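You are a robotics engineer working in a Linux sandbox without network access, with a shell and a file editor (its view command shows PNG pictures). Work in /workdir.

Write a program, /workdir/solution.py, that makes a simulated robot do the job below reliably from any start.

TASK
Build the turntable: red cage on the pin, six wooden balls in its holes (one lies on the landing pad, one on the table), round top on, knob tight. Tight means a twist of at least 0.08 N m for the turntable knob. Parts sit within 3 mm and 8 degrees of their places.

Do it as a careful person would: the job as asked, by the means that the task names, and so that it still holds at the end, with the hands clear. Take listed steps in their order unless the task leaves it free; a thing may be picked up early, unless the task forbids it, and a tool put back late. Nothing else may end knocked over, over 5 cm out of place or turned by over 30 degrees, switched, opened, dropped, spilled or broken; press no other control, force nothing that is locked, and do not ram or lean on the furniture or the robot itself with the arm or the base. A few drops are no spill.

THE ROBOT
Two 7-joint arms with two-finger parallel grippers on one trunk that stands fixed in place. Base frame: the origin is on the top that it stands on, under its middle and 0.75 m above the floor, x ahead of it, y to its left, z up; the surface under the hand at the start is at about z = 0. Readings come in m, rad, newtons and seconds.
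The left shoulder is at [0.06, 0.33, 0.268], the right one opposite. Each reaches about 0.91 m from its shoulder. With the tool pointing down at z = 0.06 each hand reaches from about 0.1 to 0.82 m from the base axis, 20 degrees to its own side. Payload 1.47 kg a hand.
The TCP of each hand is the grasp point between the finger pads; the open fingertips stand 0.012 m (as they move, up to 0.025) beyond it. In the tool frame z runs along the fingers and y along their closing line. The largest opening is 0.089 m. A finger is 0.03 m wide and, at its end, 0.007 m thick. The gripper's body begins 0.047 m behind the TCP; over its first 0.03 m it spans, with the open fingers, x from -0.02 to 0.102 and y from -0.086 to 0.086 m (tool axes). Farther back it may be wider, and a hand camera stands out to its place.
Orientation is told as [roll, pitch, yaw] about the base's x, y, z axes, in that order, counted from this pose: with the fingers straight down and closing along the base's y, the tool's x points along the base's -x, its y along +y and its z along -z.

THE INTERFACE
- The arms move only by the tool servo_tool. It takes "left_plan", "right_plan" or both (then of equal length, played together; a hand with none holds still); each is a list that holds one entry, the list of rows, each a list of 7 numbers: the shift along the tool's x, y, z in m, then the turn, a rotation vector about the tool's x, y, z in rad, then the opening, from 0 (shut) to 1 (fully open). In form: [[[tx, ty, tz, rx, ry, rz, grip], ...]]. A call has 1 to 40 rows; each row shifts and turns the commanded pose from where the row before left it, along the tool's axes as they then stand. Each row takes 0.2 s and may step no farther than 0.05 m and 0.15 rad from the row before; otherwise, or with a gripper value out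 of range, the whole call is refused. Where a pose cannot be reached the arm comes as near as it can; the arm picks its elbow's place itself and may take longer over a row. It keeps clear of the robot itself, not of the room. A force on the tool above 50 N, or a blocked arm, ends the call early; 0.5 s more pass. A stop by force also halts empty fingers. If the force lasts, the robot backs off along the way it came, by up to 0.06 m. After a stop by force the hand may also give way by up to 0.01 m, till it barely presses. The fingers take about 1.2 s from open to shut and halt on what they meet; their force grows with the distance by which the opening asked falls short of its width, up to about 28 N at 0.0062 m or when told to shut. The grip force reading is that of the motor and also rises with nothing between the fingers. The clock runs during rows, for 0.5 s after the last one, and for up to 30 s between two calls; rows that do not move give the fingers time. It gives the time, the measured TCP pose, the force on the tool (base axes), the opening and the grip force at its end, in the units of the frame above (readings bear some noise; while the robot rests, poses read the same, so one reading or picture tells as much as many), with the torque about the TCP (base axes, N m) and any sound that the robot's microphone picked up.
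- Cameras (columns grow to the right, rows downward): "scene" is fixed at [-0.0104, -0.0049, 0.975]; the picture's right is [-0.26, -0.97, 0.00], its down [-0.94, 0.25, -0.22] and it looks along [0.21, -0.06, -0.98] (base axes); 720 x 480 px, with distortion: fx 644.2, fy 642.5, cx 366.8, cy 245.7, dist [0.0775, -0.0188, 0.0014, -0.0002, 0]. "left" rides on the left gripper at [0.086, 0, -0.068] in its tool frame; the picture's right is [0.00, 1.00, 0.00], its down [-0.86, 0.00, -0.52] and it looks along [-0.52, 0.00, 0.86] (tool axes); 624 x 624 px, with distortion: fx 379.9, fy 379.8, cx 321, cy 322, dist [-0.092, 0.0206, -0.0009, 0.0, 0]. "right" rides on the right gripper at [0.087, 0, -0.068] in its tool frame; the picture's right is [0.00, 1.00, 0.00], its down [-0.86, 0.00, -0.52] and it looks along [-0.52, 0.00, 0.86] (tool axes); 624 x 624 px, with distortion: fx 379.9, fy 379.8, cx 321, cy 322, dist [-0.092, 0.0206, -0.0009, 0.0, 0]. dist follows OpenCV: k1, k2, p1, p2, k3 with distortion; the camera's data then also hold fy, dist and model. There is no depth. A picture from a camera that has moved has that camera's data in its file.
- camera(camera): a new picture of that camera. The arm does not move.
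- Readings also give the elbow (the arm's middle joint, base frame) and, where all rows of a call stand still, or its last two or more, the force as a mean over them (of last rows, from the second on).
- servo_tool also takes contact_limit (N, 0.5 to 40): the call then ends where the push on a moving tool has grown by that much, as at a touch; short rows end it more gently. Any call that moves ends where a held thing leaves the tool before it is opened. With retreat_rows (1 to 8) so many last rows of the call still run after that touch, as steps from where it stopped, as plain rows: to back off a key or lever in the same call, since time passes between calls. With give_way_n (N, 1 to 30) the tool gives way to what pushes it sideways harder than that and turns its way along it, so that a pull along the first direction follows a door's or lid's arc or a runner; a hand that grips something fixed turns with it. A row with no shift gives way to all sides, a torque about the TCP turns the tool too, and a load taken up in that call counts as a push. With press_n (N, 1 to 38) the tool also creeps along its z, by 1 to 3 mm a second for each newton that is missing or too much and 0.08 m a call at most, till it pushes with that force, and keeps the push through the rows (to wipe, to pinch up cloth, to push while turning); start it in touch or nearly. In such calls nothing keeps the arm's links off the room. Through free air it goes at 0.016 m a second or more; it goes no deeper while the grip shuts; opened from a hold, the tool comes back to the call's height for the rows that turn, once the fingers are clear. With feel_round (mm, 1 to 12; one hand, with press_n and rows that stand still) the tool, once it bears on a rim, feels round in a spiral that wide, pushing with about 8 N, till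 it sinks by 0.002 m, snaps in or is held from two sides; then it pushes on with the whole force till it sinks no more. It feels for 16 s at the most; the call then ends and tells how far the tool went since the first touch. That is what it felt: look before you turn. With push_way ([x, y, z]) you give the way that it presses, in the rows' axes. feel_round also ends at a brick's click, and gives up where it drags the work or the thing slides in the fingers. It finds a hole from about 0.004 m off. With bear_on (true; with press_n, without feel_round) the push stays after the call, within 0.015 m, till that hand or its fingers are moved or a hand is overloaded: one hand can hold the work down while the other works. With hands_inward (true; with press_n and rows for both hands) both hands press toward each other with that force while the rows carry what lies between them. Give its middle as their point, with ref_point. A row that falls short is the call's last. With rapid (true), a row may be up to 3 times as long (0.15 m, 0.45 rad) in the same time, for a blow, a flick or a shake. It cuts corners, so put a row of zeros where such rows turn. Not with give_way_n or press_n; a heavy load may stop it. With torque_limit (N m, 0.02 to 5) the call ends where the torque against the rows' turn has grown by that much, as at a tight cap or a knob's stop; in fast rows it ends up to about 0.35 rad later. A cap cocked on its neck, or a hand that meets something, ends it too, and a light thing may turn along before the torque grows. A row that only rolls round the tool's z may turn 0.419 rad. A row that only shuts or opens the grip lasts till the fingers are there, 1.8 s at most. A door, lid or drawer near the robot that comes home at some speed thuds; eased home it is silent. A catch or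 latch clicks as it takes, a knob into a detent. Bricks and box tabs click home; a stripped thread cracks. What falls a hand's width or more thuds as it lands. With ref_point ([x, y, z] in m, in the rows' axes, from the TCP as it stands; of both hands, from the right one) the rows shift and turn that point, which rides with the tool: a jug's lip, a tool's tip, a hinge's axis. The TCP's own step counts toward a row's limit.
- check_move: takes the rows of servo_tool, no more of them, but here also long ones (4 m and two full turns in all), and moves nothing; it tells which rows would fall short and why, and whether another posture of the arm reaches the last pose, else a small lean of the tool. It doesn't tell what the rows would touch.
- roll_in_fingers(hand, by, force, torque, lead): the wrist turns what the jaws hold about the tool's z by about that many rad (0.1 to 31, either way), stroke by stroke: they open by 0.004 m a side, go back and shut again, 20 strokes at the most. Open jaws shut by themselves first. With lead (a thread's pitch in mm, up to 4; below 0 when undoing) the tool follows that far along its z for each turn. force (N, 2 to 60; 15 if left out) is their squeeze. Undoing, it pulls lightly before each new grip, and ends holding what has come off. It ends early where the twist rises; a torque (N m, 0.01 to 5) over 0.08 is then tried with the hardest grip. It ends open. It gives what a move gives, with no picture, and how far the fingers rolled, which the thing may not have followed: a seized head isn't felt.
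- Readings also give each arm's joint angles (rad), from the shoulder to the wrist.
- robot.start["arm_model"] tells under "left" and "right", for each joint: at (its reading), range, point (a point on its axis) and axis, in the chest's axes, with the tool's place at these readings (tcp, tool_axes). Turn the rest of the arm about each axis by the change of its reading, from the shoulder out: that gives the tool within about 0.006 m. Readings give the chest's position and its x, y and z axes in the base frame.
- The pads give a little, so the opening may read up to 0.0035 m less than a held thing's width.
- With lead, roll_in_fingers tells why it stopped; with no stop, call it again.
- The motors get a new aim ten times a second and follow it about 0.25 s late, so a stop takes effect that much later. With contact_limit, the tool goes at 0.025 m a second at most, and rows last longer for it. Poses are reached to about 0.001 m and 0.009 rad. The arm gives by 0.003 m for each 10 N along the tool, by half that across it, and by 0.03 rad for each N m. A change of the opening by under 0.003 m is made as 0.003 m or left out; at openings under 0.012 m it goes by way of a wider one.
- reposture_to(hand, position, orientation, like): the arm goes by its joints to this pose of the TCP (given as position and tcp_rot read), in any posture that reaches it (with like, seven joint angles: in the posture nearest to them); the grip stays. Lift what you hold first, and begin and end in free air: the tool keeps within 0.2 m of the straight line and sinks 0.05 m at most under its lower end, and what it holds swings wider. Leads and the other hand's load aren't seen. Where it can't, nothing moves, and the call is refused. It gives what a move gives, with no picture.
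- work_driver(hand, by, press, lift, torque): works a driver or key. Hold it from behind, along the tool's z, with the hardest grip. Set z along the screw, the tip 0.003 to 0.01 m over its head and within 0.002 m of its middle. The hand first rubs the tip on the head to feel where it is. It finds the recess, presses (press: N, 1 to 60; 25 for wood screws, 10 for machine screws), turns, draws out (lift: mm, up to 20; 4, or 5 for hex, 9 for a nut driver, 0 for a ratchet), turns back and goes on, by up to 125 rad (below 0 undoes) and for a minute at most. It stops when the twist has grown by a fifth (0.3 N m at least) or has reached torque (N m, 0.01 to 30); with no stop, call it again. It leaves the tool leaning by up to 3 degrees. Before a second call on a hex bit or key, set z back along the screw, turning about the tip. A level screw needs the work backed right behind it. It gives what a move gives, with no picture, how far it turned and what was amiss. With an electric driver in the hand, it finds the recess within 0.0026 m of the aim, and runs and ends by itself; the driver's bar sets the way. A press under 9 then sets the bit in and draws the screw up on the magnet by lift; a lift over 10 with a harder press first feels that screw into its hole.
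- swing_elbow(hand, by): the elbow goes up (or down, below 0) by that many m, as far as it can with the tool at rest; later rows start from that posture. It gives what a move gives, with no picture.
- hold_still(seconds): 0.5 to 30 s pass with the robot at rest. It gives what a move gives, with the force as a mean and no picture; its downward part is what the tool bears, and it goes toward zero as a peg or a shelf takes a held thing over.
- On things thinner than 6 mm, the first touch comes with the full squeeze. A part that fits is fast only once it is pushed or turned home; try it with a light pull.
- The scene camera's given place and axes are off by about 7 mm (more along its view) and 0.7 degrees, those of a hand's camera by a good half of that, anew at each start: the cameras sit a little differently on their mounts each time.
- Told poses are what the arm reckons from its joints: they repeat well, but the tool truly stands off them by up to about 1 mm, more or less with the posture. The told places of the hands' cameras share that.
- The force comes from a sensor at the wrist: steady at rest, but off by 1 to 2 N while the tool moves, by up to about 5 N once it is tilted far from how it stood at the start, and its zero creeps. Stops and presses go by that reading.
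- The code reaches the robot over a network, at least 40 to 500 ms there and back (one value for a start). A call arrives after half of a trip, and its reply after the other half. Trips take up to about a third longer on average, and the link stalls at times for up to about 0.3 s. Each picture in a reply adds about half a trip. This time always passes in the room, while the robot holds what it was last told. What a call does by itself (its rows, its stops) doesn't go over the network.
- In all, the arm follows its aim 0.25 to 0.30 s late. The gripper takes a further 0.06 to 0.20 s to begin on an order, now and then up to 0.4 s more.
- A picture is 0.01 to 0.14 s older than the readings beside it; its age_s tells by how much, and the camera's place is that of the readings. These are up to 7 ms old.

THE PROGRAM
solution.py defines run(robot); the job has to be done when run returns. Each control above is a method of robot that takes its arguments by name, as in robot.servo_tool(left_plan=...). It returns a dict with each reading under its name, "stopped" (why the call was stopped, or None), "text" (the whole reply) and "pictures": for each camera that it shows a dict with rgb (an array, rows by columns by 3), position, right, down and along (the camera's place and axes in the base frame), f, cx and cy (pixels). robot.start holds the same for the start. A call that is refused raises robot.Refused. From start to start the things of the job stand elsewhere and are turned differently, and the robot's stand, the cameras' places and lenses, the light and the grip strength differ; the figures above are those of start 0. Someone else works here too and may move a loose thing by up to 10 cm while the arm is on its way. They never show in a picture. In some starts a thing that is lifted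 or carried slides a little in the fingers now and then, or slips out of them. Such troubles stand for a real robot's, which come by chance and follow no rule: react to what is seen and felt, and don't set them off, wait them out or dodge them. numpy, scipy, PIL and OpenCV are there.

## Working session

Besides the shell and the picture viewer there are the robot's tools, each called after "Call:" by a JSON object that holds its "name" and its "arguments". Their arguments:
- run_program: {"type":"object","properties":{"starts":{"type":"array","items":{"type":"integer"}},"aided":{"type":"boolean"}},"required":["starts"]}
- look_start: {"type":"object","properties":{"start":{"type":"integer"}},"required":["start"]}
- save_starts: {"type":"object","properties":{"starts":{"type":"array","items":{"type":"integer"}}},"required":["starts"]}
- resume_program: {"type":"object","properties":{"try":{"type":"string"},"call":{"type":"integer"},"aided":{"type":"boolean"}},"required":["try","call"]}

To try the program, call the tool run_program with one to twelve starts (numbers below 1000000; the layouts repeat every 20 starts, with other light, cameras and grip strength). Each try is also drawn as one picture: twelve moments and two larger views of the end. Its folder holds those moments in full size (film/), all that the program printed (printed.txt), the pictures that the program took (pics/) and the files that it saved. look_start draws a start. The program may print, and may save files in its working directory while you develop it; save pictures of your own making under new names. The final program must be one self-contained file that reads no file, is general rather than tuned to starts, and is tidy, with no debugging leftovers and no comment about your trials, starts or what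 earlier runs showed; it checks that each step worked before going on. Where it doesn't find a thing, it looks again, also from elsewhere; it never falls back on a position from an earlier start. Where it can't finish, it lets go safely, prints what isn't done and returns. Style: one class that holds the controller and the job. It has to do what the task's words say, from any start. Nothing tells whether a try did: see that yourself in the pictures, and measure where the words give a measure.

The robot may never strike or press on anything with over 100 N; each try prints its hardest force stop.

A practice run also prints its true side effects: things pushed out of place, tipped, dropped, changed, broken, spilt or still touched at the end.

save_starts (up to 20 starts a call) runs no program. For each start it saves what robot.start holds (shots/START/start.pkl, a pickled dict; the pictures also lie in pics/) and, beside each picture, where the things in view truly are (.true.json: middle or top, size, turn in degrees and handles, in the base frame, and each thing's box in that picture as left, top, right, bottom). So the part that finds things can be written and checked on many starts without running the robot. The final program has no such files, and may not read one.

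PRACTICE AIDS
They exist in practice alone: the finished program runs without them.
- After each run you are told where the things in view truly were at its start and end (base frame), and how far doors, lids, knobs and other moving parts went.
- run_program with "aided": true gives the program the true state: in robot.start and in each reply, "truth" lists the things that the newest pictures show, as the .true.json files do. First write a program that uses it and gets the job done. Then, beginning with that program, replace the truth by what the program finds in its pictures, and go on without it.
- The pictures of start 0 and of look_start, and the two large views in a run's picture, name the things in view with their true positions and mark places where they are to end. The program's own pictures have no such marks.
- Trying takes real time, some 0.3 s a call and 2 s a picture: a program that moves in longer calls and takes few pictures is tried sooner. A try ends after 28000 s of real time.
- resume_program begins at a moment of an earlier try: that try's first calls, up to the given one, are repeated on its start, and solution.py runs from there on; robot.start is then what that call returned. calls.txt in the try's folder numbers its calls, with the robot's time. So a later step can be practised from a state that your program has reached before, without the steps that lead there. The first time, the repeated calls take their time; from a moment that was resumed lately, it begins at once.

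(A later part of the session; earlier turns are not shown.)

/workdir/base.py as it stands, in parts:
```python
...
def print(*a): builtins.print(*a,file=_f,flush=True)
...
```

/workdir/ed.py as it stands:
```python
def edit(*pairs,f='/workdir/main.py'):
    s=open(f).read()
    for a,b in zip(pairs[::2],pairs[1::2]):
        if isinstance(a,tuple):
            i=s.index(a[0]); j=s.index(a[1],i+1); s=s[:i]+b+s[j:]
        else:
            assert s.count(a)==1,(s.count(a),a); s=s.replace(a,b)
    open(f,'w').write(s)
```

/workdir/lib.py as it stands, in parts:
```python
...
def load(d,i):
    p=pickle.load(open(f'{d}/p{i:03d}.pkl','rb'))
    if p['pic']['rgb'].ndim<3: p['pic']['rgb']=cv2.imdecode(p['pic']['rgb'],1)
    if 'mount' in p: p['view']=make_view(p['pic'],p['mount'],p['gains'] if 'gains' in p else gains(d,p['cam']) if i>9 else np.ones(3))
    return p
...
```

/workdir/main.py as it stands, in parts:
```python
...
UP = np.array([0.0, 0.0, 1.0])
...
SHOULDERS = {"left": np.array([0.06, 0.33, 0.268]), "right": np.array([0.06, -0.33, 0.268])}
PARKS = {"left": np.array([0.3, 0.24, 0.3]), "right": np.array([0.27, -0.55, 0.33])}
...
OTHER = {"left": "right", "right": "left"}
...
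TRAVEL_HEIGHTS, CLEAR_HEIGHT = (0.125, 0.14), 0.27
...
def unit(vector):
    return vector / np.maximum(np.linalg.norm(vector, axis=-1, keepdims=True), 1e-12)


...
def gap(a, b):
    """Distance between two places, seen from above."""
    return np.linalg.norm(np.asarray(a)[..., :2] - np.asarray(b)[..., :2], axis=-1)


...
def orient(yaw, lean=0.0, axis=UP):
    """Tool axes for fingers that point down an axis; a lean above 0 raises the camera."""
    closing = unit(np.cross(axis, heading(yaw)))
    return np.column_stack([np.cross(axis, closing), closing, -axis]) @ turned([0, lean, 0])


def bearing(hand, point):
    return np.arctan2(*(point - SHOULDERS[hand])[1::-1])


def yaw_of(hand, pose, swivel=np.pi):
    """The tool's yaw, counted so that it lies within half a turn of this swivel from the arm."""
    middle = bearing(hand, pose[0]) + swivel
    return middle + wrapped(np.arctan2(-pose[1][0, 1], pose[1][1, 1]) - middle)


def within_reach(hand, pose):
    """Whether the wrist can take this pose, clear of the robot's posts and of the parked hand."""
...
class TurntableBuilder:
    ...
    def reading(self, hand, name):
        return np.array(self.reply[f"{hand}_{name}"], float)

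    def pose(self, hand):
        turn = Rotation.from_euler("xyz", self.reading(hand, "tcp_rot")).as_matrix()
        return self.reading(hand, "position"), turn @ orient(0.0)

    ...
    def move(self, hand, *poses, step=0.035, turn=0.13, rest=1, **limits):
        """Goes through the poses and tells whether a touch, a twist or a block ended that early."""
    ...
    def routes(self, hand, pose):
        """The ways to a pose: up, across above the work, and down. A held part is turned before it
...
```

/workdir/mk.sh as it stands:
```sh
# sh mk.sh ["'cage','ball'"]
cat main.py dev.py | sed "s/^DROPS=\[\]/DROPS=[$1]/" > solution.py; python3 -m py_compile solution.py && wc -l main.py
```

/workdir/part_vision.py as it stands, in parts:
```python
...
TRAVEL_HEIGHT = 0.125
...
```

View /workdir/runs/021_start517/film/10_163s.png

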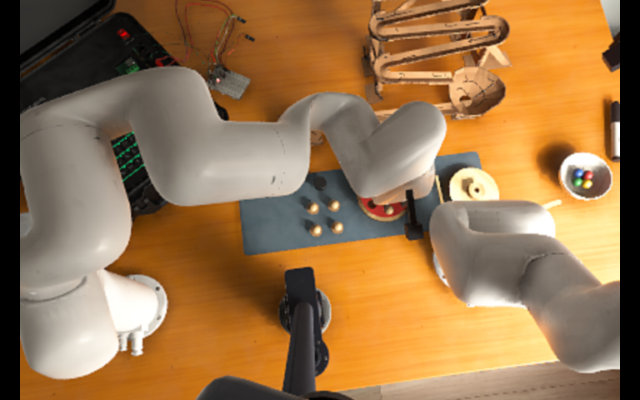

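```bash
cd /workdir && grep -l "0.2114, -0.2741, 0.0919" runs/*/log.txt; f=$(grep -l "0.2114, -0.2741, 0.0919" runs/*/log.txt|head -1); grep -B7 -A6 "0.2114, -0.2741, 0.0919" $f | cut -c1-260; python3 - <<'E'
import pickle,glob,os
for d in sorted(glob.glob('/workdir/runs/01[4-9]*')+glob.glob('/workdir/runs/02*')):
    js=[]
    for f in sorted(glob.glob(d+'/p*.pkl'))[14::8]:
        p=pickle.load(open(f,'rb'))
        if p['cam']=='left':
            j=tuple(round(x,1) for x in p['right_joint angles'][:3])
            if j not in js: js.append(j)
    print(os.path.basename(d),js)
E
```

```text
runs/014_start19/log.txt
#405 CHECKFAIL choose<carry<drop_in<load_balls left hand would fall short: row 7, 8 (row 7: the arm would meet the other arm; short by 0.053 m and 0.0 rad; another posture of the arm reaches the last pose)
#407 t=707.9 l [0.2129, -0.2754, 0.0933] [0.002, -0.002, 1.864] F [-0.1, 0.0, 0.2] Tz 0.0 w 0.0187 27.6 j7 0.105 ['carry', 'drop_in', 'load_balls']   
#408 pic 109 left snap<carry<drop_in<load_balls
      TRUTH wooden ball [0.213, -0.276, 0.073] 17.0 101
   HELD ball slid [ 0.8 -0.3 -0.1] [-0. -0.] err [ 0.3 -0.   0.4] tilt 101
#409 t=710.7 l [0.2119, -0.2752, 0.0734] [0.002, -0.002, 1.864] F [0.2, -0.3, -0.4] Tz 0.0 w 0.0187 27.9 j7 0.108 ['drop_in', 'load_balls'] {'contact_limit': 4}  
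#410 t=712.3 l [0.2119, -0.2752, 0.0735] [0.002, -0.002, 1.864] F [0.2, -0.3, -0.1] Tz 0.0 w 0.0252 0.0 j7 0.108 ['grip', 'release', 'drop_in']   
#411 t=713.3 l [0.2114, -0.2741, 0.0919] [0.003, -0.002, 1.864] F [0.2, 0.2, -0.3] Tz 0.01 w 0.0252 0.1 j7 0.106 ['release', 'drop_in', 'load_balls']   {'left hand out of reach, approached as far as the arm can': 'row 1 (row 1: the arm would meet the other arm
#412 CHECKFAIL choose<look<spot<seated<load_balls left hand would fall short: row 3, 4, 5, 6, 7, 8 (row 3: the arm would meet the other arm; short by 0.009 m and 0.279 rad; another posture of the arm reaches the last pose)
#413 CHECKFAIL choose<look<spot<seated<load_balls left hand would fall short: row 6, 7, 8, 9, 10 (row 6: the arm would meet the other arm; short by 0.0 m and 0.367 rad; another posture of the arm reaches the last pose)
#415 t=722.1 l [0.2449, -0.1994, 0.1935] [0.002, -0.295, -0.618] F [-0.3, 0.4, -0.2] Tz -0.04 w 0.0889 0.1 j7 -2.204 ['look', 'spot', 'seated']  STOP stopped in row 36 (left hand): the arm was blocked (arm near the other arm); the commanded pose is now the mea
#416 t=723.6 l [0.2452, -0.1993, 0.193] [0.0, -0.295, -0.614] F [-0.2, -0.3, 0.2] Tz 0.01 w 0.0889 0.1 j7 -2.278 ['raise_elbow', 'look', 'spot'] {'hand': 'left', 'position': [0.2449, -0.1994, 0.1935], 'like': [1.3194923070237807, 0.208, 0.0, 1.986, -0.403, 0.7
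#417 pic 110 left snap<look<spot<seated<load_balls
      TRUTH wooden ball [0.212, -0.276, 0.048] 17.0 101
014_start0 [(0.1, -0.8, -0.6), (-0.6, -0.6, -0.2), (-0.7, -0.6, -0.1), (-0.5, -0.6, -0.2), (-0.7, -0.6, -0.0), (-0.4, -0.6, -0.3)]
014_start17 [(-0.1, -0.7, -0.5), (0.6, -1.1, -0.8), (-0.5, -0.6, -0.2), (1.0, -1.4, -0.7), (1.5, -1.8, -0.4)]
014_start19 [(0.2, -0.8, -0.6), (-0.5, -0.6, -0.3), (-0.5, -0.6, -0.2), (-0.6, -0.6, -0.1), (0.9, -1.3, -0.7), (1.1, -1.5, -0.7), (0.7, -1.2, -0.8)]
015_start100 [(0.0, -0.8, -0.6)]
015_start102 [(0.3, -0.9, -0.7), (1.0, -1.5, -0.7)]
015_start109 [(0.0, -0.8, -0.6), (0.9, -1.4, -0.7)]
015_start117 [(-0.1, -0.7, -0.5)]
015_start119 [(0.1, -0.8, -0.6), (1.4, -1.7, -0.5)]
016_start107 [(0.0, -0.7, -0.6), (0.0, -0.8, -0.6), (0.9, -1.4, -0.7)]
016_start118 [(-0.0, -0.7, -0.5), (1.1, -1.5, -0.7)]
016_start120 [(-0.0, -0.7, -0.5), (0.9, -1.3, -0.7)]
016_start137 [(-0.2, -0.7, -0.4), (1.4, -1.7, -0.5)]
017_start120 [(0.0, -0.7, -0.6), (1.2, -1.6, -0.6)]
017_start201 [(-0.0, -0.7, -0.5), (-0.3, -0.7, -0.4)]
017_start205 [(-0.0, -0.7, -0.5), (-0.3, -0.7, -0.4)]
017_start206 [(-0.0, -0.7, -0.5), (0.8, -1.3, -0.8)]
017_start210 [(-0.0, -0.7, -0.5), (0.8, -1.3, -0.7)]
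017_start211 [(-0.0, -0.7, -0.5), (1.2, -1.6, -0.6)]
017_start212 [(-0.0, -0.7, -0.5), (-0.2, -0.7, -0.4)]
017_start213 [(-0.0, -0.7, -0.5), (1.1, -1.5, -0.7)]
018_start206 [(-0.0, -0.7, -0.5), (0.9, -1.4, -0.7)]
018_start303 [(-0.0, -0.7, -0.5), (-0.3, -0.7, -0.4)]
018_start304 [(0.2, -0.9, -0.7), (-0.5, -0.6, -0.2)]
018_start308 [(-0.0, -0.7, -0.5), (0.9, -1.4, -0.7)]
018_start314 [(-0.0, -0.7, -0.5), (-0.2, -0.7, -0.4)]
018_start315 [(0.0, -0.7, -0.6), (-0.5, -0.6, -0.2), (-0.4, -0.6, -0.3)]
018_start316 [(0.3, -0.9, -0.7), (-0.2, -0.7, -0.4)]
018_start319 [(0.1, -0.8, -0.6), (1.4, -1.7, -0.5)]
019_start400 [(-0.0, -0.7, -0.5), (0.9, -1.4, -0.7)]
019_start401 [(-0.0, -0.7, -0.5), (-0.3, -0.6, -0.4), (0.8, -1.3, -0.8)]
019_start403 [(-0.0, -0.7, -0.5), (0.8, -1.3, -0.8)]
019_start409 [(-0.0, -0.7, -0.5), (1.2, -1.6, -0.6), (-0.2, -0.7, -0.4), (-0.1, -0.7, -0.5)]
020_start402 [(-0.0, -0.7, -0.5), (0.8, -1.3, -0.8)]
020_start405 [(-0.0, -0.7, -0.5), (0.8, -1.3, -0.8)]
020_start411 [(0.0, -0.7, -0.6), (1.2, -1.6, -0.6), (0.6, -1.1, -0.8)]
020_start417 [(-0.1, -0.7, -0.5), (1.2, -1.6, -0.6), (1.4, -1.7, -0.5), (1.0, -1.4, -0.7)]
021_start500 [(-0.0, -0.7, -0.5), (1.2, -1.6, -0.6)]
021_start502 [(0.3, -0.9, -0.7), (0.9, -1.4, -0.7)]
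021_start506 [(-0.0, -0.7, -0.5), (0.9, -1.4, -0.7)]
021_start507 [(0.0, -0.7, -0.6), (1.2, -1.6, -0.6)]
021_start513 [(-0.1, -0.7, -0.5), (1.1, -1.5, -0.7)]
021_start517 [(-0.1, -0.7, -0.5)]
021_start518 [(0.0, -0.7, -0.5)]
021_start519 [(0.1, -0.8, -0.6)]
```

```bash
cd /workdir && python3 - <<'E'
import pickle,glob,os,numpy as np
s=pickle.load(open('shots/0/start.pkl','rb'))
for h in('left','right'):
    m=s['arm_model'][h]
    print(h, str(m)[:900])
for d in ['runs/021_start500','runs/018_start319']:
    for f in sorted(glob.glob(d+'/p*.pkl')):
        p=pickle.load(open(f,'rb'))
        if p['cam']=='right':
            pos=np.array(p['right_position']); print(f[-8:],p['tag'][5:40],pos,'bearing %.2f'%np.arctan2(pos[1]+0.33,pos[0]-0.06),p['right_joint angles'],p['right_elbow'])
    print(p['right_joint angles'],p['right_elbow'])
E
```

```text
left {'at': [0.64403, -0.25639, 0.00087, 2.12703, 0.00017, 1.27095, -2.49669], 'range': [[-3.05433, 3.05433], [-2.02458, 2.05949], [-3.05433, 3.05433], [-0.05236, 3.15905], [-3.05433, 3.05433], [-1.65806, 3.10669], [-3.05433, 3.05433]], 'point': [[0.06, 0.33, 0.0], [0.06, 0.33, 0.0], [0.0006, 0.3746, 0.2835], [0.0412, 0.3441, 0.2968], [0.321, 0.1336, 0.2696], [0.321, 0.1336, 0.2696], [0.3817, 0.088, 0.1726]], 'axis': [[0.0, 0.0, -1.0], [0.6004, 0.7997, 0.0], [0.2028, -0.1522, -0.9673], [0.6011, 0.7992, 0.0002], [-0.7635, 0.5742, 0.2955], [0.6011, 0.7992, 0.0001], [0.0, -0.0001, 1.0]], 'slides': [False, False, False, False, False, False, False], 'tcp': [0.3817, 0.088, 0.0228], 'tool_axes': [[-1.0, -0.0001, 0.0], [-0.0001, 1.0, 0.0001], [0.0, 0.0001, -1.0]]}
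right {'at': [1.26833, -0.79727, -0.74508, 2.27608, -0.50911, 1.51739, -2.41519], 'range': [[-3.05433, 3.05433], [-2.02458, 2.05949], [-3.05433, 3.05433], [-0.05236, 3.15905], [-3.05433, 3.05433], [-1.65806, 3.10669], [-3.05433, 3.05433]], 'point': [[0.06, -0.33, 0.0], [0.06, -0.33, 0.0], [-0.0024, -0.5301, 0.2047], [0.0396, -0.515, 0.2323], [0.3232, -0.314, 0.282], [0.3232, -0.314, 0.282], [0.3803, -0.2637, 0.1851]], 'axis': [[0.0, 0.0, 1.0], [-0.9546, 0.2979, 0.0], [-0.2131, -0.683, 0.6986], [-0.5605, 0.6712, 0.4852], [0.7475, 0.6622, -0.0525], [-0.6632, 0.7485, -0.0018], [0.0019, -0.0008, -1.0]], 'slides': [False, False, False, False, False, False, False], 'tcp': [0.3806, -0.2638, 0.0353], 'tool_axes': [[-1.0, 0.0013, -0.0019], [0.0013, 1.0, -0.0008], [0.0019, -0.0008, -1.0]]}
p000.pkl look<spot<find_stand [ 0.3066 -0.1547  0.3315] bearing 0.62 [0.035, -0.475, 0.377, 2.131, 0.244, 1.667, -2.789] [-0.0309, -0.3139, 0.551]
p001.pkl look<spot<find_stand [ 0.2944 -0.2902  0.3321] bearing 0.17 [-0.049, -0.641, 0.105, 2.274, 0.106, 1.723, -2.934] [-0.073, -0.3179, 0.5342]
p002.pkl look<calibrate<find_stand [ 0.2613 -0.1933  0.2565] bearing 0.60 [0.096, -0.911, 0.365, 2.621, 0.288, 1.405, -2.754] [-0.1419, -0.3309, 0.4862]
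p003.pkl look<calibrate<find_stand [ 0.2603 -0.1928  0.1645] bearing 0.60 [0.23, -1.129, 0.585, 3.0, 0.433, 1.021, -2.662] [-0.186, -0.3578, 0.433]
p004.pkl look<calibrate<find_stand [ 0.2844 -0.2444  0.1714] bearing 0.36 [-0.019, -0.77, 0.162, 2.836, 0.384, 1.168, -2.005] [-0.1071, -0.3181, 0.5139]
p005.pkl look<calibrate<find_stand [ 0.2499 -0.2098  0.1707] bearing 0.56 [-0.017, -1.016, 0.541, 2.875, 0.482, 1.25, -0.705] [-0.1651, -0.2991, 0.4609]
p058.pkl look<spot<sightings<fetch<mount_dis [ 0.3774 -0.2534  0.3056] bearing 0.24 [0.585, -0.368, -0.333, 2.136, -0.028, 1.552, -2.683] [0.0199, -0.3772, 0.559]
p059.pkl look<spot<sightings<fetch<mount_dis [ 0.3299 -0.3852  0.3078] bearing -0.20 [0.033, -0.527, -0.222, 2.262, -0.028, 1.604, -2.77] [-0.043, -0.3449, 0.547]
p060.pkl look<spot<sightings<fetch<mount_dis [ 0.2573 -0.3535  0.2464] bearing -0.12 [0.024, -0.824, -0.175, 2.618, -0.031, 1.541, -2.7] [-0.12, -0.3441, 0.5049]
p061.pkl look<spot<sightings<fetch<mount_dis [ 0.2354 -0.4338  0.246 ] bearing -0.53 [-0.361, -0.803, -0.049, 2.616, -0.119, 1.531, 2.77] [-0.104, -0.2709, 0.509]
p062.pkl grasp<fetch<mount_disc<mount_top [ 0.1905 -0.3783  0.0827] bearing -0.35 [-0.136, -0.696, 0.194, 3.065, -0.14, 1.136, 2.698] [-0.086, -0.3002, 0.526]
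p063.pkl carry<lower_on_pin<mount_disc<mount [ 0.2631 -0.185   0.1344] bearing 0.62 [0.136, -0.185, 0.613, 2.492, -0.072, 1.335, 2.841] [0.0442, -0.3021, 0.5638]
[1.206, -1.599, -0.616, 2.128, -0.953, 2.356, -1.386] [-0.016, -0.6161, 0.3029]
p000.pkl look<spot<find_stand [ 0.3065 -0.1562  0.3317] bearing 0.61 [0.826, -0.454, -0.232, 2.143, 0.024, 1.623, -2.522] [0.013, -0.399, 0.5541]
p001.pkl look<spot<find_stand [ 0.295  -0.2907  0.3317] bearing 0.17 [0.663, -0.7, -0.379, 2.271, -0.122, 1.726, -2.585] [-0.0471, -0.4389, 0.5231]
p002.pkl look<calibrate<find_stand [ 0.2025 -0.2431  0.2564] bearing 0.55 [0.665, -1.189, -0.07, 2.759, -0.065, 1.571, -2.34] [-0.1361, -0.4892, 0.426]
p003.pkl look<calibrate<find_stand [ 0.2019 -0.2412  0.1638] bearing 0.56 [0.646, -1.408, 0.255, 3.103, 0.023, 1.358, -1.934] [-0.1722, -0.489, 0.3651]
p004.pkl look<calibrate<find_stand [ 0.223  -0.2955  0.1713] bearing 0.21 [0.119, -1.159, -0.22, 2.991, 0.044, 1.367, -1.85] [-0.1851, -0.3708, 0.432]
p005.pkl look<calibrate<find_stand [ 0.1908 -0.2587  0.1707] bearing 0.50 [-0.054, -1.485, 0.452, 3.021, 0.449, 1.593, -0.778] [-0.226, -0.292, 0.34]
p058.pkl look<spot<sightings<fetch<mount_dis [ 0.3364 -0.3117  0.3076] bearing 0.07 [0.19, -0.52, -0.147, 2.264, 0.014, 1.595, -2.721] [-0.0371, -0.3573, 0.5478]
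p059.pkl look<spot<sightings<fetch<mount_dis [ 0.3166 -0.4247  0.3074] bearing -0.35 [-0.41, -0.525, 0.087, 2.271, -0.028, 1.6, 2.801] [-0.0308, -0.2849, 0.5478]
p060.pkl look<spot<sightings<fetch<mount_dis [ 0.2643 -0.3738  0.2493] bearing -0.21 [-0.323, -0.777, 0.143, 2.588, 0.016, 1.529, 2.737] [-0.097, -0.2699, 0.5128]
p061.pkl look<spot<sightings<fetch<mount_dis [ 0.2742 -0.4893  0.2493] bearing -0.64 [-0.476, -0.565, -0.054, 2.47, -0.138, 1.428, 2.656] [-0.041, -0.281, 0.544]
p062.pkl grasp<fetch<mount_disc<mount_top [ 0.2327 -0.4447  0.0826] bearing -0.59 [-0.483, -0.515, -0.152, 2.943, -0.051, 0.92, 2.56] [-0.0319, -0.2909, 0.5492]
p063.pkl carry<lower_on_pin<mount_disc<mount [ 0.2095 -0.2394  0.1334] bearing 0.54 [0.309, -0.993, 0.337, 3.009, 0.218, 1.229, 2.494] [-0.153, -0.38, 0.4689]
[1.346, -1.689, -0.536, 2.112, -0.984, 2.484, -1.286] [0.0201, -0.625, 0.278]
```

```bash
cd /workdir && python3 - <<'E'
import pickle,glob,os,numpy as np
S={'left':set(),'right':set()}
for d in sorted(glob.glob('/workdir/runs/01[6-9]*')+glob.glob('/workdir/runs/02*')):
    for f in sorted(glob.glob(d+'/p*.pkl'))[3::6]:
        p=pickle.load(open(f,'rb'))
        o='left' if p['cam']=='right' else 'right'
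        S[o].add(tuple(round(x,1) for x in p[o+'_joint angles'])+tuple(round(x,2) for x in p[o+'_elbow']))
for h in S:
    print(h)
    for j in sorted(S[h])[::3]: print(j)
E
```

```text
left
(0.0, -0.8, 0.2, 2.5, 0.2, 1.5, -2.8, -0.12, 0.32, 0.51)
(0.4, -0.8, -0.0, 2.5, -0.0, 1.4, -2.6, -0.1, 0.4, 0.51)
(0.5, -0.8, -0.1, 2.5, -0.1, 1.4, -2.5, -0.09, 0.42, 0.51)
(0.6, -0.8, -0.2, 2.5, -0.1, 1.5, -2.5, -0.07, 0.44, 0.51)
(0.7, -0.8, -0.3, 2.5, -0.2, 1.5, -2.4, -0.06, 0.46, 0.5)
(0.7, -0.8, -0.2, 2.5, -0.2, 1.5, -2.4, -0.07, 0.46, 0.51)
(0.8, -0.8, -0.3, 2.5, -0.2, 1.5, -2.4, -0.06, 0.46, 0.51)
(0.8, -0.8, -0.3, 2.5, -0.2, 1.5, -2.4, -0.05, 0.48, 0.5)
(0.9, -0.9, -0.4, 2.5, -0.3, 1.5, -2.3, -0.04, 0.5, 0.49)
(0.9, -0.8, -0.4, 2.5, -0.3, 1.5, -2.3, -0.04, 0.49, 0.5)
(1.0, -0.9, -0.4, 2.5, -0.3, 1.5, -2.3, -0.03, 0.51, 0.49)
(1.1, -0.9, -0.5, 2.5, -0.4, 1.6, -2.2, -0.01, 0.53, 0.48)
(1.4, -1.0, -0.6, 2.4, -0.5, 1.6, -2.0, 0.04, 0.56, 0.45)
right
(-0.5, -0.6, -0.3, 2.3, -0.1, 1.5, -2.5, -0.06, -0.28, 0.54)
(-0.3, -0.7, -0.4, 2.3, -0.2, 1.5, -2.4, -0.08, -0.31, 0.53)
(-0.2, -0.7, -0.4, 2.3, -0.3, 1.5, -2.4, -0.09, -0.32, 0.52)
(-0.2, -0.7, -0.4, 2.3, -0.2, 1.5, -2.4, -0.08, -0.31, 0.53)
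(-0.1, -0.7, -0.5, 2.3, -0.3, 1.5, -2.3, -0.09, -0.34, 0.52)
(0.0, -0.7, -0.6, 2.3, -0.4, 1.5, -2.2, -0.11, -0.36, 0.51)
(-0.0, -0.7, -0.5, 2.3, -0.4, 1.5, -2.3, -0.1, -0.36, 0.52)
(-0.0, -0.7, -0.5, 2.3, -0.4, 1.5, -2.2, -0.11, -0.36, 0.51)
(-0.0, -0.7, -0.5, 2.3, -0.4, 1.5, -2.2, -0.1, -0.36, 0.51)
(-0.0, -0.7, -0.5, 2.3, -0.4, 1.5, -2.2, -0.1, -0.35, 0.52)
(-0.0, -0.7, -0.5, 2.3, -0.3, 1.5, -2.3, -0.1, -0.35, 0.52)
(0.2, -0.9, -0.7, 2.3, -0.5, 1.6, -2.1, -0.12, -0.41, 0.49)
(0.3, -0.9, -0.7, 2.2, -0.5, 1.7, -2.0, -0.12, -0.43, 0.48)
(0.8, -1.3, -0.8, 2.2, -0.8, 2.0, -1.7, -0.1, -0.55, 0.39)
(0.9, -1.4, -0.7, 2.2, -0.9, 2.1, -1.6, -0.08, -0.58, 0.36)
(0.9, -1.4, -0.7, 2.2, -0.8, 2.1, -1.6, -0.08, -0.57, 0.36)
(1.0, -1.4, -0.7, 2.2, -0.9, 2.1, -1.6, -0.07, -0.59, 0.35)
(1.1, -1.5, -0.7, 2.2, -0.9, 2.2, -1.5, -0.05, -0.6, 0.33)
(1.2, -1.6, -0.6, 2.1, -1.0, 2.4, -1.4, -0.01, -0.62, 0.3)
(1.4, -1.7, -0.5, 2.1, -1.0, 2.5, -1.3, 0.02, -0.63, 0.28)
```

```bash
cd /workdir && for k in cage top knob stand; do echo "== $k far/near lowest"; grep "SEEN $k 0.3" runs/01[5-9]*/log.txt runs/02*/log.txt | sed 's/runs.//; s/.log.txt: *SEEN//' | awk '{for(i=1;i<=NF;i++) if($i ~ /\]$/){print $(i+1), $0; break}}' | sort -n | head -8 | cut -c1-150; echo "== $k seated lowest"; grep "SEEN $k 0.2 " runs/01[5-9]*/log.txt runs/02*/log.txt | sed 's/runs.//; s/.log.txt: *SEEN//' | awk '{for(i=1;i<=NF;i++) if($i ~ /\]$/){print $(i+1), $0; break}}' | sort -n | head -8 | cut -c1-150; done
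```

```text
== cage far/near lowest
0.72 021_start517 cage 0.38 [ 0.2097  0.0486  0.0128 -0.0552  0.0204 -0.3006] 0.72 
0.73 021_start518 cage 0.38 [ 0.2587  0.0475  0.0134 -0.0496  0.0162 -0.2984] 0.73 
0.74 017_start120 cage 0.38 [ 0.2616  0.0485  0.0122  0.027   0.0082 -0.3261] 0.74 err [ 1.6  0.5 -0.8] tilt 0
0.75 018_start308 cage 0.32 [ 0.2602  0.0486  0.0136  0.0104 -0.0027 -0.3029] 0.75 err [0.2 0.6 0.6] tilt 0
0.79 016_start120 cage 0.38 [ 0.262   0.0486  0.0118 -0.0113  0.0106 -0.3252] 0.79 err [ 2.   0.6 -1.2] tilt 0
0.79 018_start308 cage 0.38 [ 0.2593  0.0481  0.0142 -0.0439  0.0151 -0.3014] 0.79 err [-0.7  0.1  1.2] tilt 0
0.80 017_start212 cage 0.38 [ 0.3095  0.0968  0.0132 -0.0346  0.0082 -0.3025] 0.80 err [-0.5 -1.2  0.2] tilt 0
0.81 021_start517 cage 0.32 [ 0.2101  0.0488  0.0135  0.0246 -0.0039 -0.307 ] 0.81 
== cage seated lowest
0.40 021_start518 cage 0.2 [ 0.2603 -0.1904  0.0475  0.0107  0.0035 -0.306 ] 0.40 
0.43 019_start401 cage 0.2 [ 0.3118 -0.1408  0.0476 -0.0352 -0.0763 -0.3081] 0.43 err [ 1.8 -0.8 -0.4] tilt 4
0.45 021_start518 cage 0.2 [ 0.2603 -0.1902  0.0474  0.0136  0.0036 -0.3083] 0.45 
0.48 016_start120 cage 0.2 [ 0.2615 -0.1909  0.0467 -0.0075  0.021   0.0167] 0.48 err [ 1.5 -0.9 -0.3] tilt 0
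0.49 017_start120 cage 0.2 [ 0.2614 -0.1913  0.0467  0.003  -0.0053 -0.3303] 0.49 err [ 1.4 -0.3 -0.3] tilt 0
0.49 021_start518 cage 0.2 [ 0.2602 -0.1906  0.0474  0.0125  0.0045 -0.3067] 0.49 
0.50 016_start120 cage 0.2 [ 0.2614 -0.1908  0.0468 -0.0057  0.0162  0.0203] 0.50 err [ 1.4 -0.8 -0.2] tilt 0
0.50 018_start314 cage 0.2 [ 0.3099 -0.1392  0.0477 -0.0014 -0.0031 -0.3115] 0.50 err [-1.1  0.8  0.7] tilt 0
== top far/near lowest
0.42 016_start118 top 0.38 [ 0.4297 -0.4201  0.0625 -0.1563 -0.2414  0.    ] 0.42 err [187.2 -41.8  47.4] tilt 9
0.42 018_start316 top 0.38 [ 0.4718 -0.3394  0.0589 -0.5008 -0.1622  0.    ] 0.42 err [231.5  -9.9  46.6] tilt 6
0.43 018_start314 top 0.38 [ 0.4759 -0.3207  0.0611 -0.4665 -0.3397  0.    ] 0.43 err [152.7 -10.6  44.7] tilt 0
0.63 018_start308 top 0.32 [ 0.2308 -0.3391  0.016  -0.0116  0.      0.    ] 0.63 err [ 1.8 -1.1  0. ] tilt 0
0.64 017_start210 top 0.32 [ 0.2191 -0.2748  0.01   -0.0887 -0.0096  0.    ] 0.64 err [0.8 0.2 1. ] tilt 4
0.65 018_start308 top 0.38 [ 0.2317 -0.3403  0.0156 -0.0077  0.0041  0.    ] 0.65 err [ 2.7 -2.3 -0.4] tilt 0
0.68 020_start411 top 0.32 [ 0.2926 -0.3986  0.015  -0.0919 -0.1219  0.    ] 0.68 err [0.3 0.  2. ] tilt 7
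0.69 016_start107 top 0.32 [ 0.1974 -0.4059  0.011  -0.1043 -0.0446  0.    ] 0.69 err [ 1.1 -1.  -1. ] tilt 6
== top seated lowest
0.71 017_start120 top 0.2 [ 0.2613 -0.1911  0.0627 -0.0154  0.0039  0.    ] 0.71 err [ 1.3 -1.1 -0.3] tilt 0
0.71 017_start201 top 0.2 [ 0.3107 -0.1388  0.0628 -0.0109 -0.002   0.    ] 0.71 err [-0.3  1.2 -0.2] tilt 0
0.74 019_start401 top 0.2 [ 0.2924 -0.1975  0.0441 -0.2904 -0.7857  0.    ] 0.74 err [ 0.7 -0.3  1.4] tilt 40
0.77 018_start319 top 0.2 [ 0.2091 -0.24    0.0632  0.0005 -0.0018  0.    ] 0.77 err [-0.9  1.   0.2] tilt 0
0.79 018_start308 top 0.2 [ 0.2606 -0.1895  0.0631  0.0063  0.0009  0.    ] 0.79 err [0.6 0.5 0.1] tilt 0
0.82 016_start137 top 0.2 [ 0.2104 -0.1912  0.0624 -0.0006  0.0021  0.    ] 0.82 err [ 0.4 -1.1 -0.6] tilt 0
0.83 015_start102 top 0.2 [ 0.3086 -0.1398  0.0647 -0.0002 -0.0064  0.    ] 0.83 err [-1.4  0.2  1.7] tilt 0
0.83 017_start213 top 0.2 [ 0.2595 -0.1393  0.0637  0.0026 -0.0043  0.    ] 0.83 err [-0.5  0.7  0.7] tilt 0
== knob far/near lowest
0.16 019_start401 knob 0.38 [ 0.3622 -0.0624  0.0145  0.      0.      0.    ] 0.16 err [ 1.2 -0.4  2.5] tilt 180
0.16 020_start417 knob 0.38 [0.3057 0.2045 0.0343 0.     0.     0.    ] 0.16 err [ 77.7 359.5 -42.7] tilt 90
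0.16 020_start417 knob 0.38 [0.3063 0.2046 0.0339 0.     0.     0.    ] 0.16 err [ 46.3 268.6  21.9] tilt 0
0.17 019_start401 knob 0.38 [ 0.3549 -0.0674  0.0371  0.      0.      0.    ] 0.17 err [-6.1 -5.4 25.1] tilt 180
0.17 019_start401 knob 0.38 [0.4053 0.2529 0.0382 0.     0.     0.    ] 0.17 err [ 44.3 314.9  26.2] tilt 180
0.17 020_start411 knob 0.32 [ 0.2752 -0.1569  0.0434  0.      0.      0.    ] 0.17 err [  3.2  -6.9 -27.6] tilt 0
0.17 020_start417 knob 0.32 [ 0.2297 -0.1555  0.0754  0.      0.      0.    ] 0.17 err [ 1.7 -0.5 -1.6] tilt 90
0.17 020_start417 knob 0.38 [0.38   0.1004 0.0432 0.     0.     0.    ] 0.17 err [152.  255.4 -33.8] tilt 90
== knob seated lowest
0.18 020_start417 knob 0.2 [ 0.2375 -0.1555  0.0645  0.      0.      0.    ] 0.18 err [  9.5  -0.5 -12.5] tilt 90
0.23 020_start417 knob 0.2 [ 0.2297 -0.1484  0.0705  0.      0.      0.    ] 0.23 err [ 1.7  6.6 -6.5] tilt 90
0.32 018_start319 knob 0.2 [ 0.2097 -0.2403  0.0892  0.      0.      0.    ] 0.32 err [-0.3  0.7 -0.8] tilt 0
0.35 017_start120 knob 0.2 [ 0.262  -0.1915  0.0888  0.      0.      0.    ] 0.35 err [ 2.  -0.5 -0.2] tilt 0
0.36 017_start120 knob 0.2 [ 0.2612 -0.1911  0.0842  0.      0.      0.    ] 0.36 err [ 0.2 -0.1  0.2] tilt 0
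0.39 018_start308 knob 0.2 [ 0.2612 -0.1903  0.0887  0.      0.      0.    ] 0.39 err [ 1.2 -0.3 -0.3] tilt 0
0.40 017_start211 knob 0.2 [ 0.2616 -0.1905  0.0879  0.      0.      0.    ] 0.40 err [ 0.6  0.5 -1.1] tilt 0
0.47 017_start201 knob 0.2 [ 0.3102 -0.1378  0.0842  0.      0.      0.    ] 0.47 err [0.2 1.2 0.2] tilt 0
== stand far/near lowest
0.30 015_start100 stand 0.38 [ 0.4343 -0.4417  0.0818  0.      0.      0.    ] 0.30 
0.30 016_start137 stand 0.38 [ 0.3983 -0.4173  0.0453  0.      0.      0.    ] 0.30 
0.30 017_start206 stand 0.38 [ 0.2619 -0.3556 -0.0042  0.      0.      0.    ] 0.30 
0.30 018_start314 stand 0.38 [ 0.323  -0.3167  0.0076  0.      0.      0.    ] 0.30 
0.32 019_start403 stand 0.38 [ 0.2938 -0.3013  0.0181  0.      0.      0.    ] 0.32 
0.90 017_start206 stand 0.38 [ 0.3166 -0.1373  0.0338  0.      0.      0.    ] 0.90 
0.94 015_start119 stand 0.38 [ 0.2088 -0.2401  0.0439  0.      0.      0.    ] 0.94 
0.94 018_start319 stand 0.38 [ 0.2071 -0.2428  0.0397  0.      0.      0.    ] 0.94 
== stand seated lowest
0.80 020_start417 stand 0.2 [ 0.2112 -0.1901  0.0383  0.      0.      0.    ] 0.80 
0.81 019_start403 stand 0.2 [ 0.3105 -0.1405  0.0396  0.      0.      0.    ] 0.81 
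0.97 019_start409 stand 0.2 [ 0.3098 -0.1408  0.0385  0.      0.      0.    ] 0.97 
0.97 020_start405 stand 0.2 [ 0.3107 -0.14    0.0383  0.      0.      0.    ] 0.97 
0.97 021_start502 stand 0.2 [ 0.311  -0.1409  0.0388  0.      0.      0.    ] 0.97 
0.98 019_start401 stand 0.2 [ 0.311  -0.1406  0.0394  0.      0.      0.    ] 0.98 
0.98 020_start402 stand 0.2 [ 0.3102 -0.1388  0.0392  0.      0.      0.    ] 0.98 
0.98 020_start411 stand 0.2 [ 0.2596 -0.1906  0.0384  0.      0.      0.    ] 0.98 
```

```bash
cd /workdir && cp main.py main_v3.py && python3 - <<'E'
from ed import edit
edit('''SIDES = {"left": 1, "right": -1}
''','''PARK_POSTURES = {"left": [0.7, -0.8, -0.3, 2.5, -0.2, 1.5, -2.4],
                 "right": [0.8, -1.3, -0.8, 2.2, -0.8, 2.0, -1.7]}
SIDES = {"left": 1, "right": -1}
''',
'TRAVEL_HEIGHTS, CLEAR_HEIGHT = (0.125, 0.14), 0.27','TRAVEL_HEIGHT, CLEAR_HEIGHT = 0.125, 0.27',
'"cage": 0.5, "top": 0.55','"cage": 0.33, "top": 0.5',
'''        """Goes through the poses and tells whether a touch, a twist or a block ended that early."""''',
'''        """Goes through the poses and tells whether a touch, a twist or the arm's reach ended that early."""''',
'''            if self.reply["stopped"]:
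                break
        stopped = bool(self.reply["stopped"])
''','''            stopped = bool(self.reply["stopped"]) or "out of reach" in self.reply["text"]
            if stopped:
                break
''',
'lowest = np.clip(pose[0][2], *TRAVEL_HEIGHTS)','lowest = max(TRAVEL_HEIGHT, pose[0][2] if self.held else 0.0)',
('    def raise_elbow(self, hand):','    # Looking'),
'''    def repose(self, hand, joints):
        """Swings the arm, with the tool at rest, to the posture nearest these joint angles."""
        position, axes = self.aim[hand]
        with suppress(self.robot.Refused):
            self.reply = self.robot.reposture_to(
                hand=hand, position=position.tolist(), like=list(map(float, joints)),
                orientation=Rotation.from_matrix(axes @ orient(0.0)).as_euler("xyz").tolist())

    def raise_elbow(self, hand):
        """Undoes the sideways drift of the elbow, which would run the shoulder into its stop."""
        joints = self.reading(hand, "joint angles")
        if abs(joints[2]) > 0.4:
            position, axes = self.aim[hand]
            joints[[0, 2]] = -SIDES[hand] * bearing(hand, position - 0.247 * axes[:, 2]), 0.0
            self.repose(hand, joints)

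    def park(self, hand):
        """Takes an arm out of the way: out from under the other arm if need be, up, and to its own
        side, where it turns the bulge of its shoulder away from the work."""
        for sidestep in (0.0, 0.05, 0.05):
            position, axes = self.aim[hand]
            if gap(position, PARKS[hand]) > 0.01:
                away = unit((position - SHOULDERS[OTHER[hand]]) * [1, 1, 0])
                low = position + sidestep * away
                self.move(hand, (low, axes), (low + 0.04 * away + max(CLEAR_HEIGHT - low[2], 0) * UP, axes),
                          (PARKS[hand], orient(bearing(hand, PARKS[hand]) + 0.5 * SIDES[hand])))
        if abs(self.reading(hand, "joint angles")[0] - PARK_POSTURES[hand][0]) > 0.25:
            self.repose(hand, PARK_POSTURES[hand])

    def choose(self, hand, options):
        """The cheapest of the options that the arm can reach, with its route, or None. Where no
        route leads there from here, the arm sets out from its parking place."""
        self.park(OTHER[hand])
        yaw = yaw_of(hand, self.aim[hand])
        options = [choice for choice in options if within_reach(hand, choice.pose)]
        options.sort(key=lambda choice: choice.cost + 0.1 * abs(yaw_of(hand, choice.pose) - yaw))
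        for _ in range(2 if options else 0):
            for choice in options[:3] + options[3:60:6]:
                for choice.route in self.routes(hand, choice.pose):
                    rows = self.rows(hand, choice.route, 0.15, 0.5)
                    if "would fall short" not in self.robot.check_move(**{f"{hand}_plan": [rows]})["text"]:
                        return choice
            self.park(hand)
        return None

''')
E
grep -n "# Looking" main.py; sed -n '/def choose/,/def look/p' main.py; sh mk.sh
```

```text
632:    # Looking
    def choose(self, hand, options):
        """The cheapest of the options that the arm can reach, with its route, or None. Where no
        route leads there from here, the arm sets out from its parking place."""
        self.park(OTHER[hand])
        yaw = yaw_of(hand, self.aim[hand])
        options = [choice for choice in options if within_reach(hand, choice.pose)]
        options.sort(key=lambda choice: choice.cost + 0.1 * abs(yaw_of(hand, choice.pose) - yaw))
        for _ in range(2 if options else 0):
            for choice in options[:3] + options[3:60:6]:
                for choice.route in self.routes(hand, choice.pose):
                    rows = self.rows(hand, choice.route, 0.15, 0.5)
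                    if "would fall short" not in self.robot.check_move(**{f"{hand}_plan": [rows]})["text"]:
                        return choice
            self.park(hand)
        return None

    # Looking

    def snap(self, hand):
        picture = self.robot.camera(camera=hand)["pictures"][hand]
        return make_view(picture, self.mount[hand], self.gains[hand])

    def look(self, hand, target, distance, lean, yaw, aside=0.0):
1043 main.py
```

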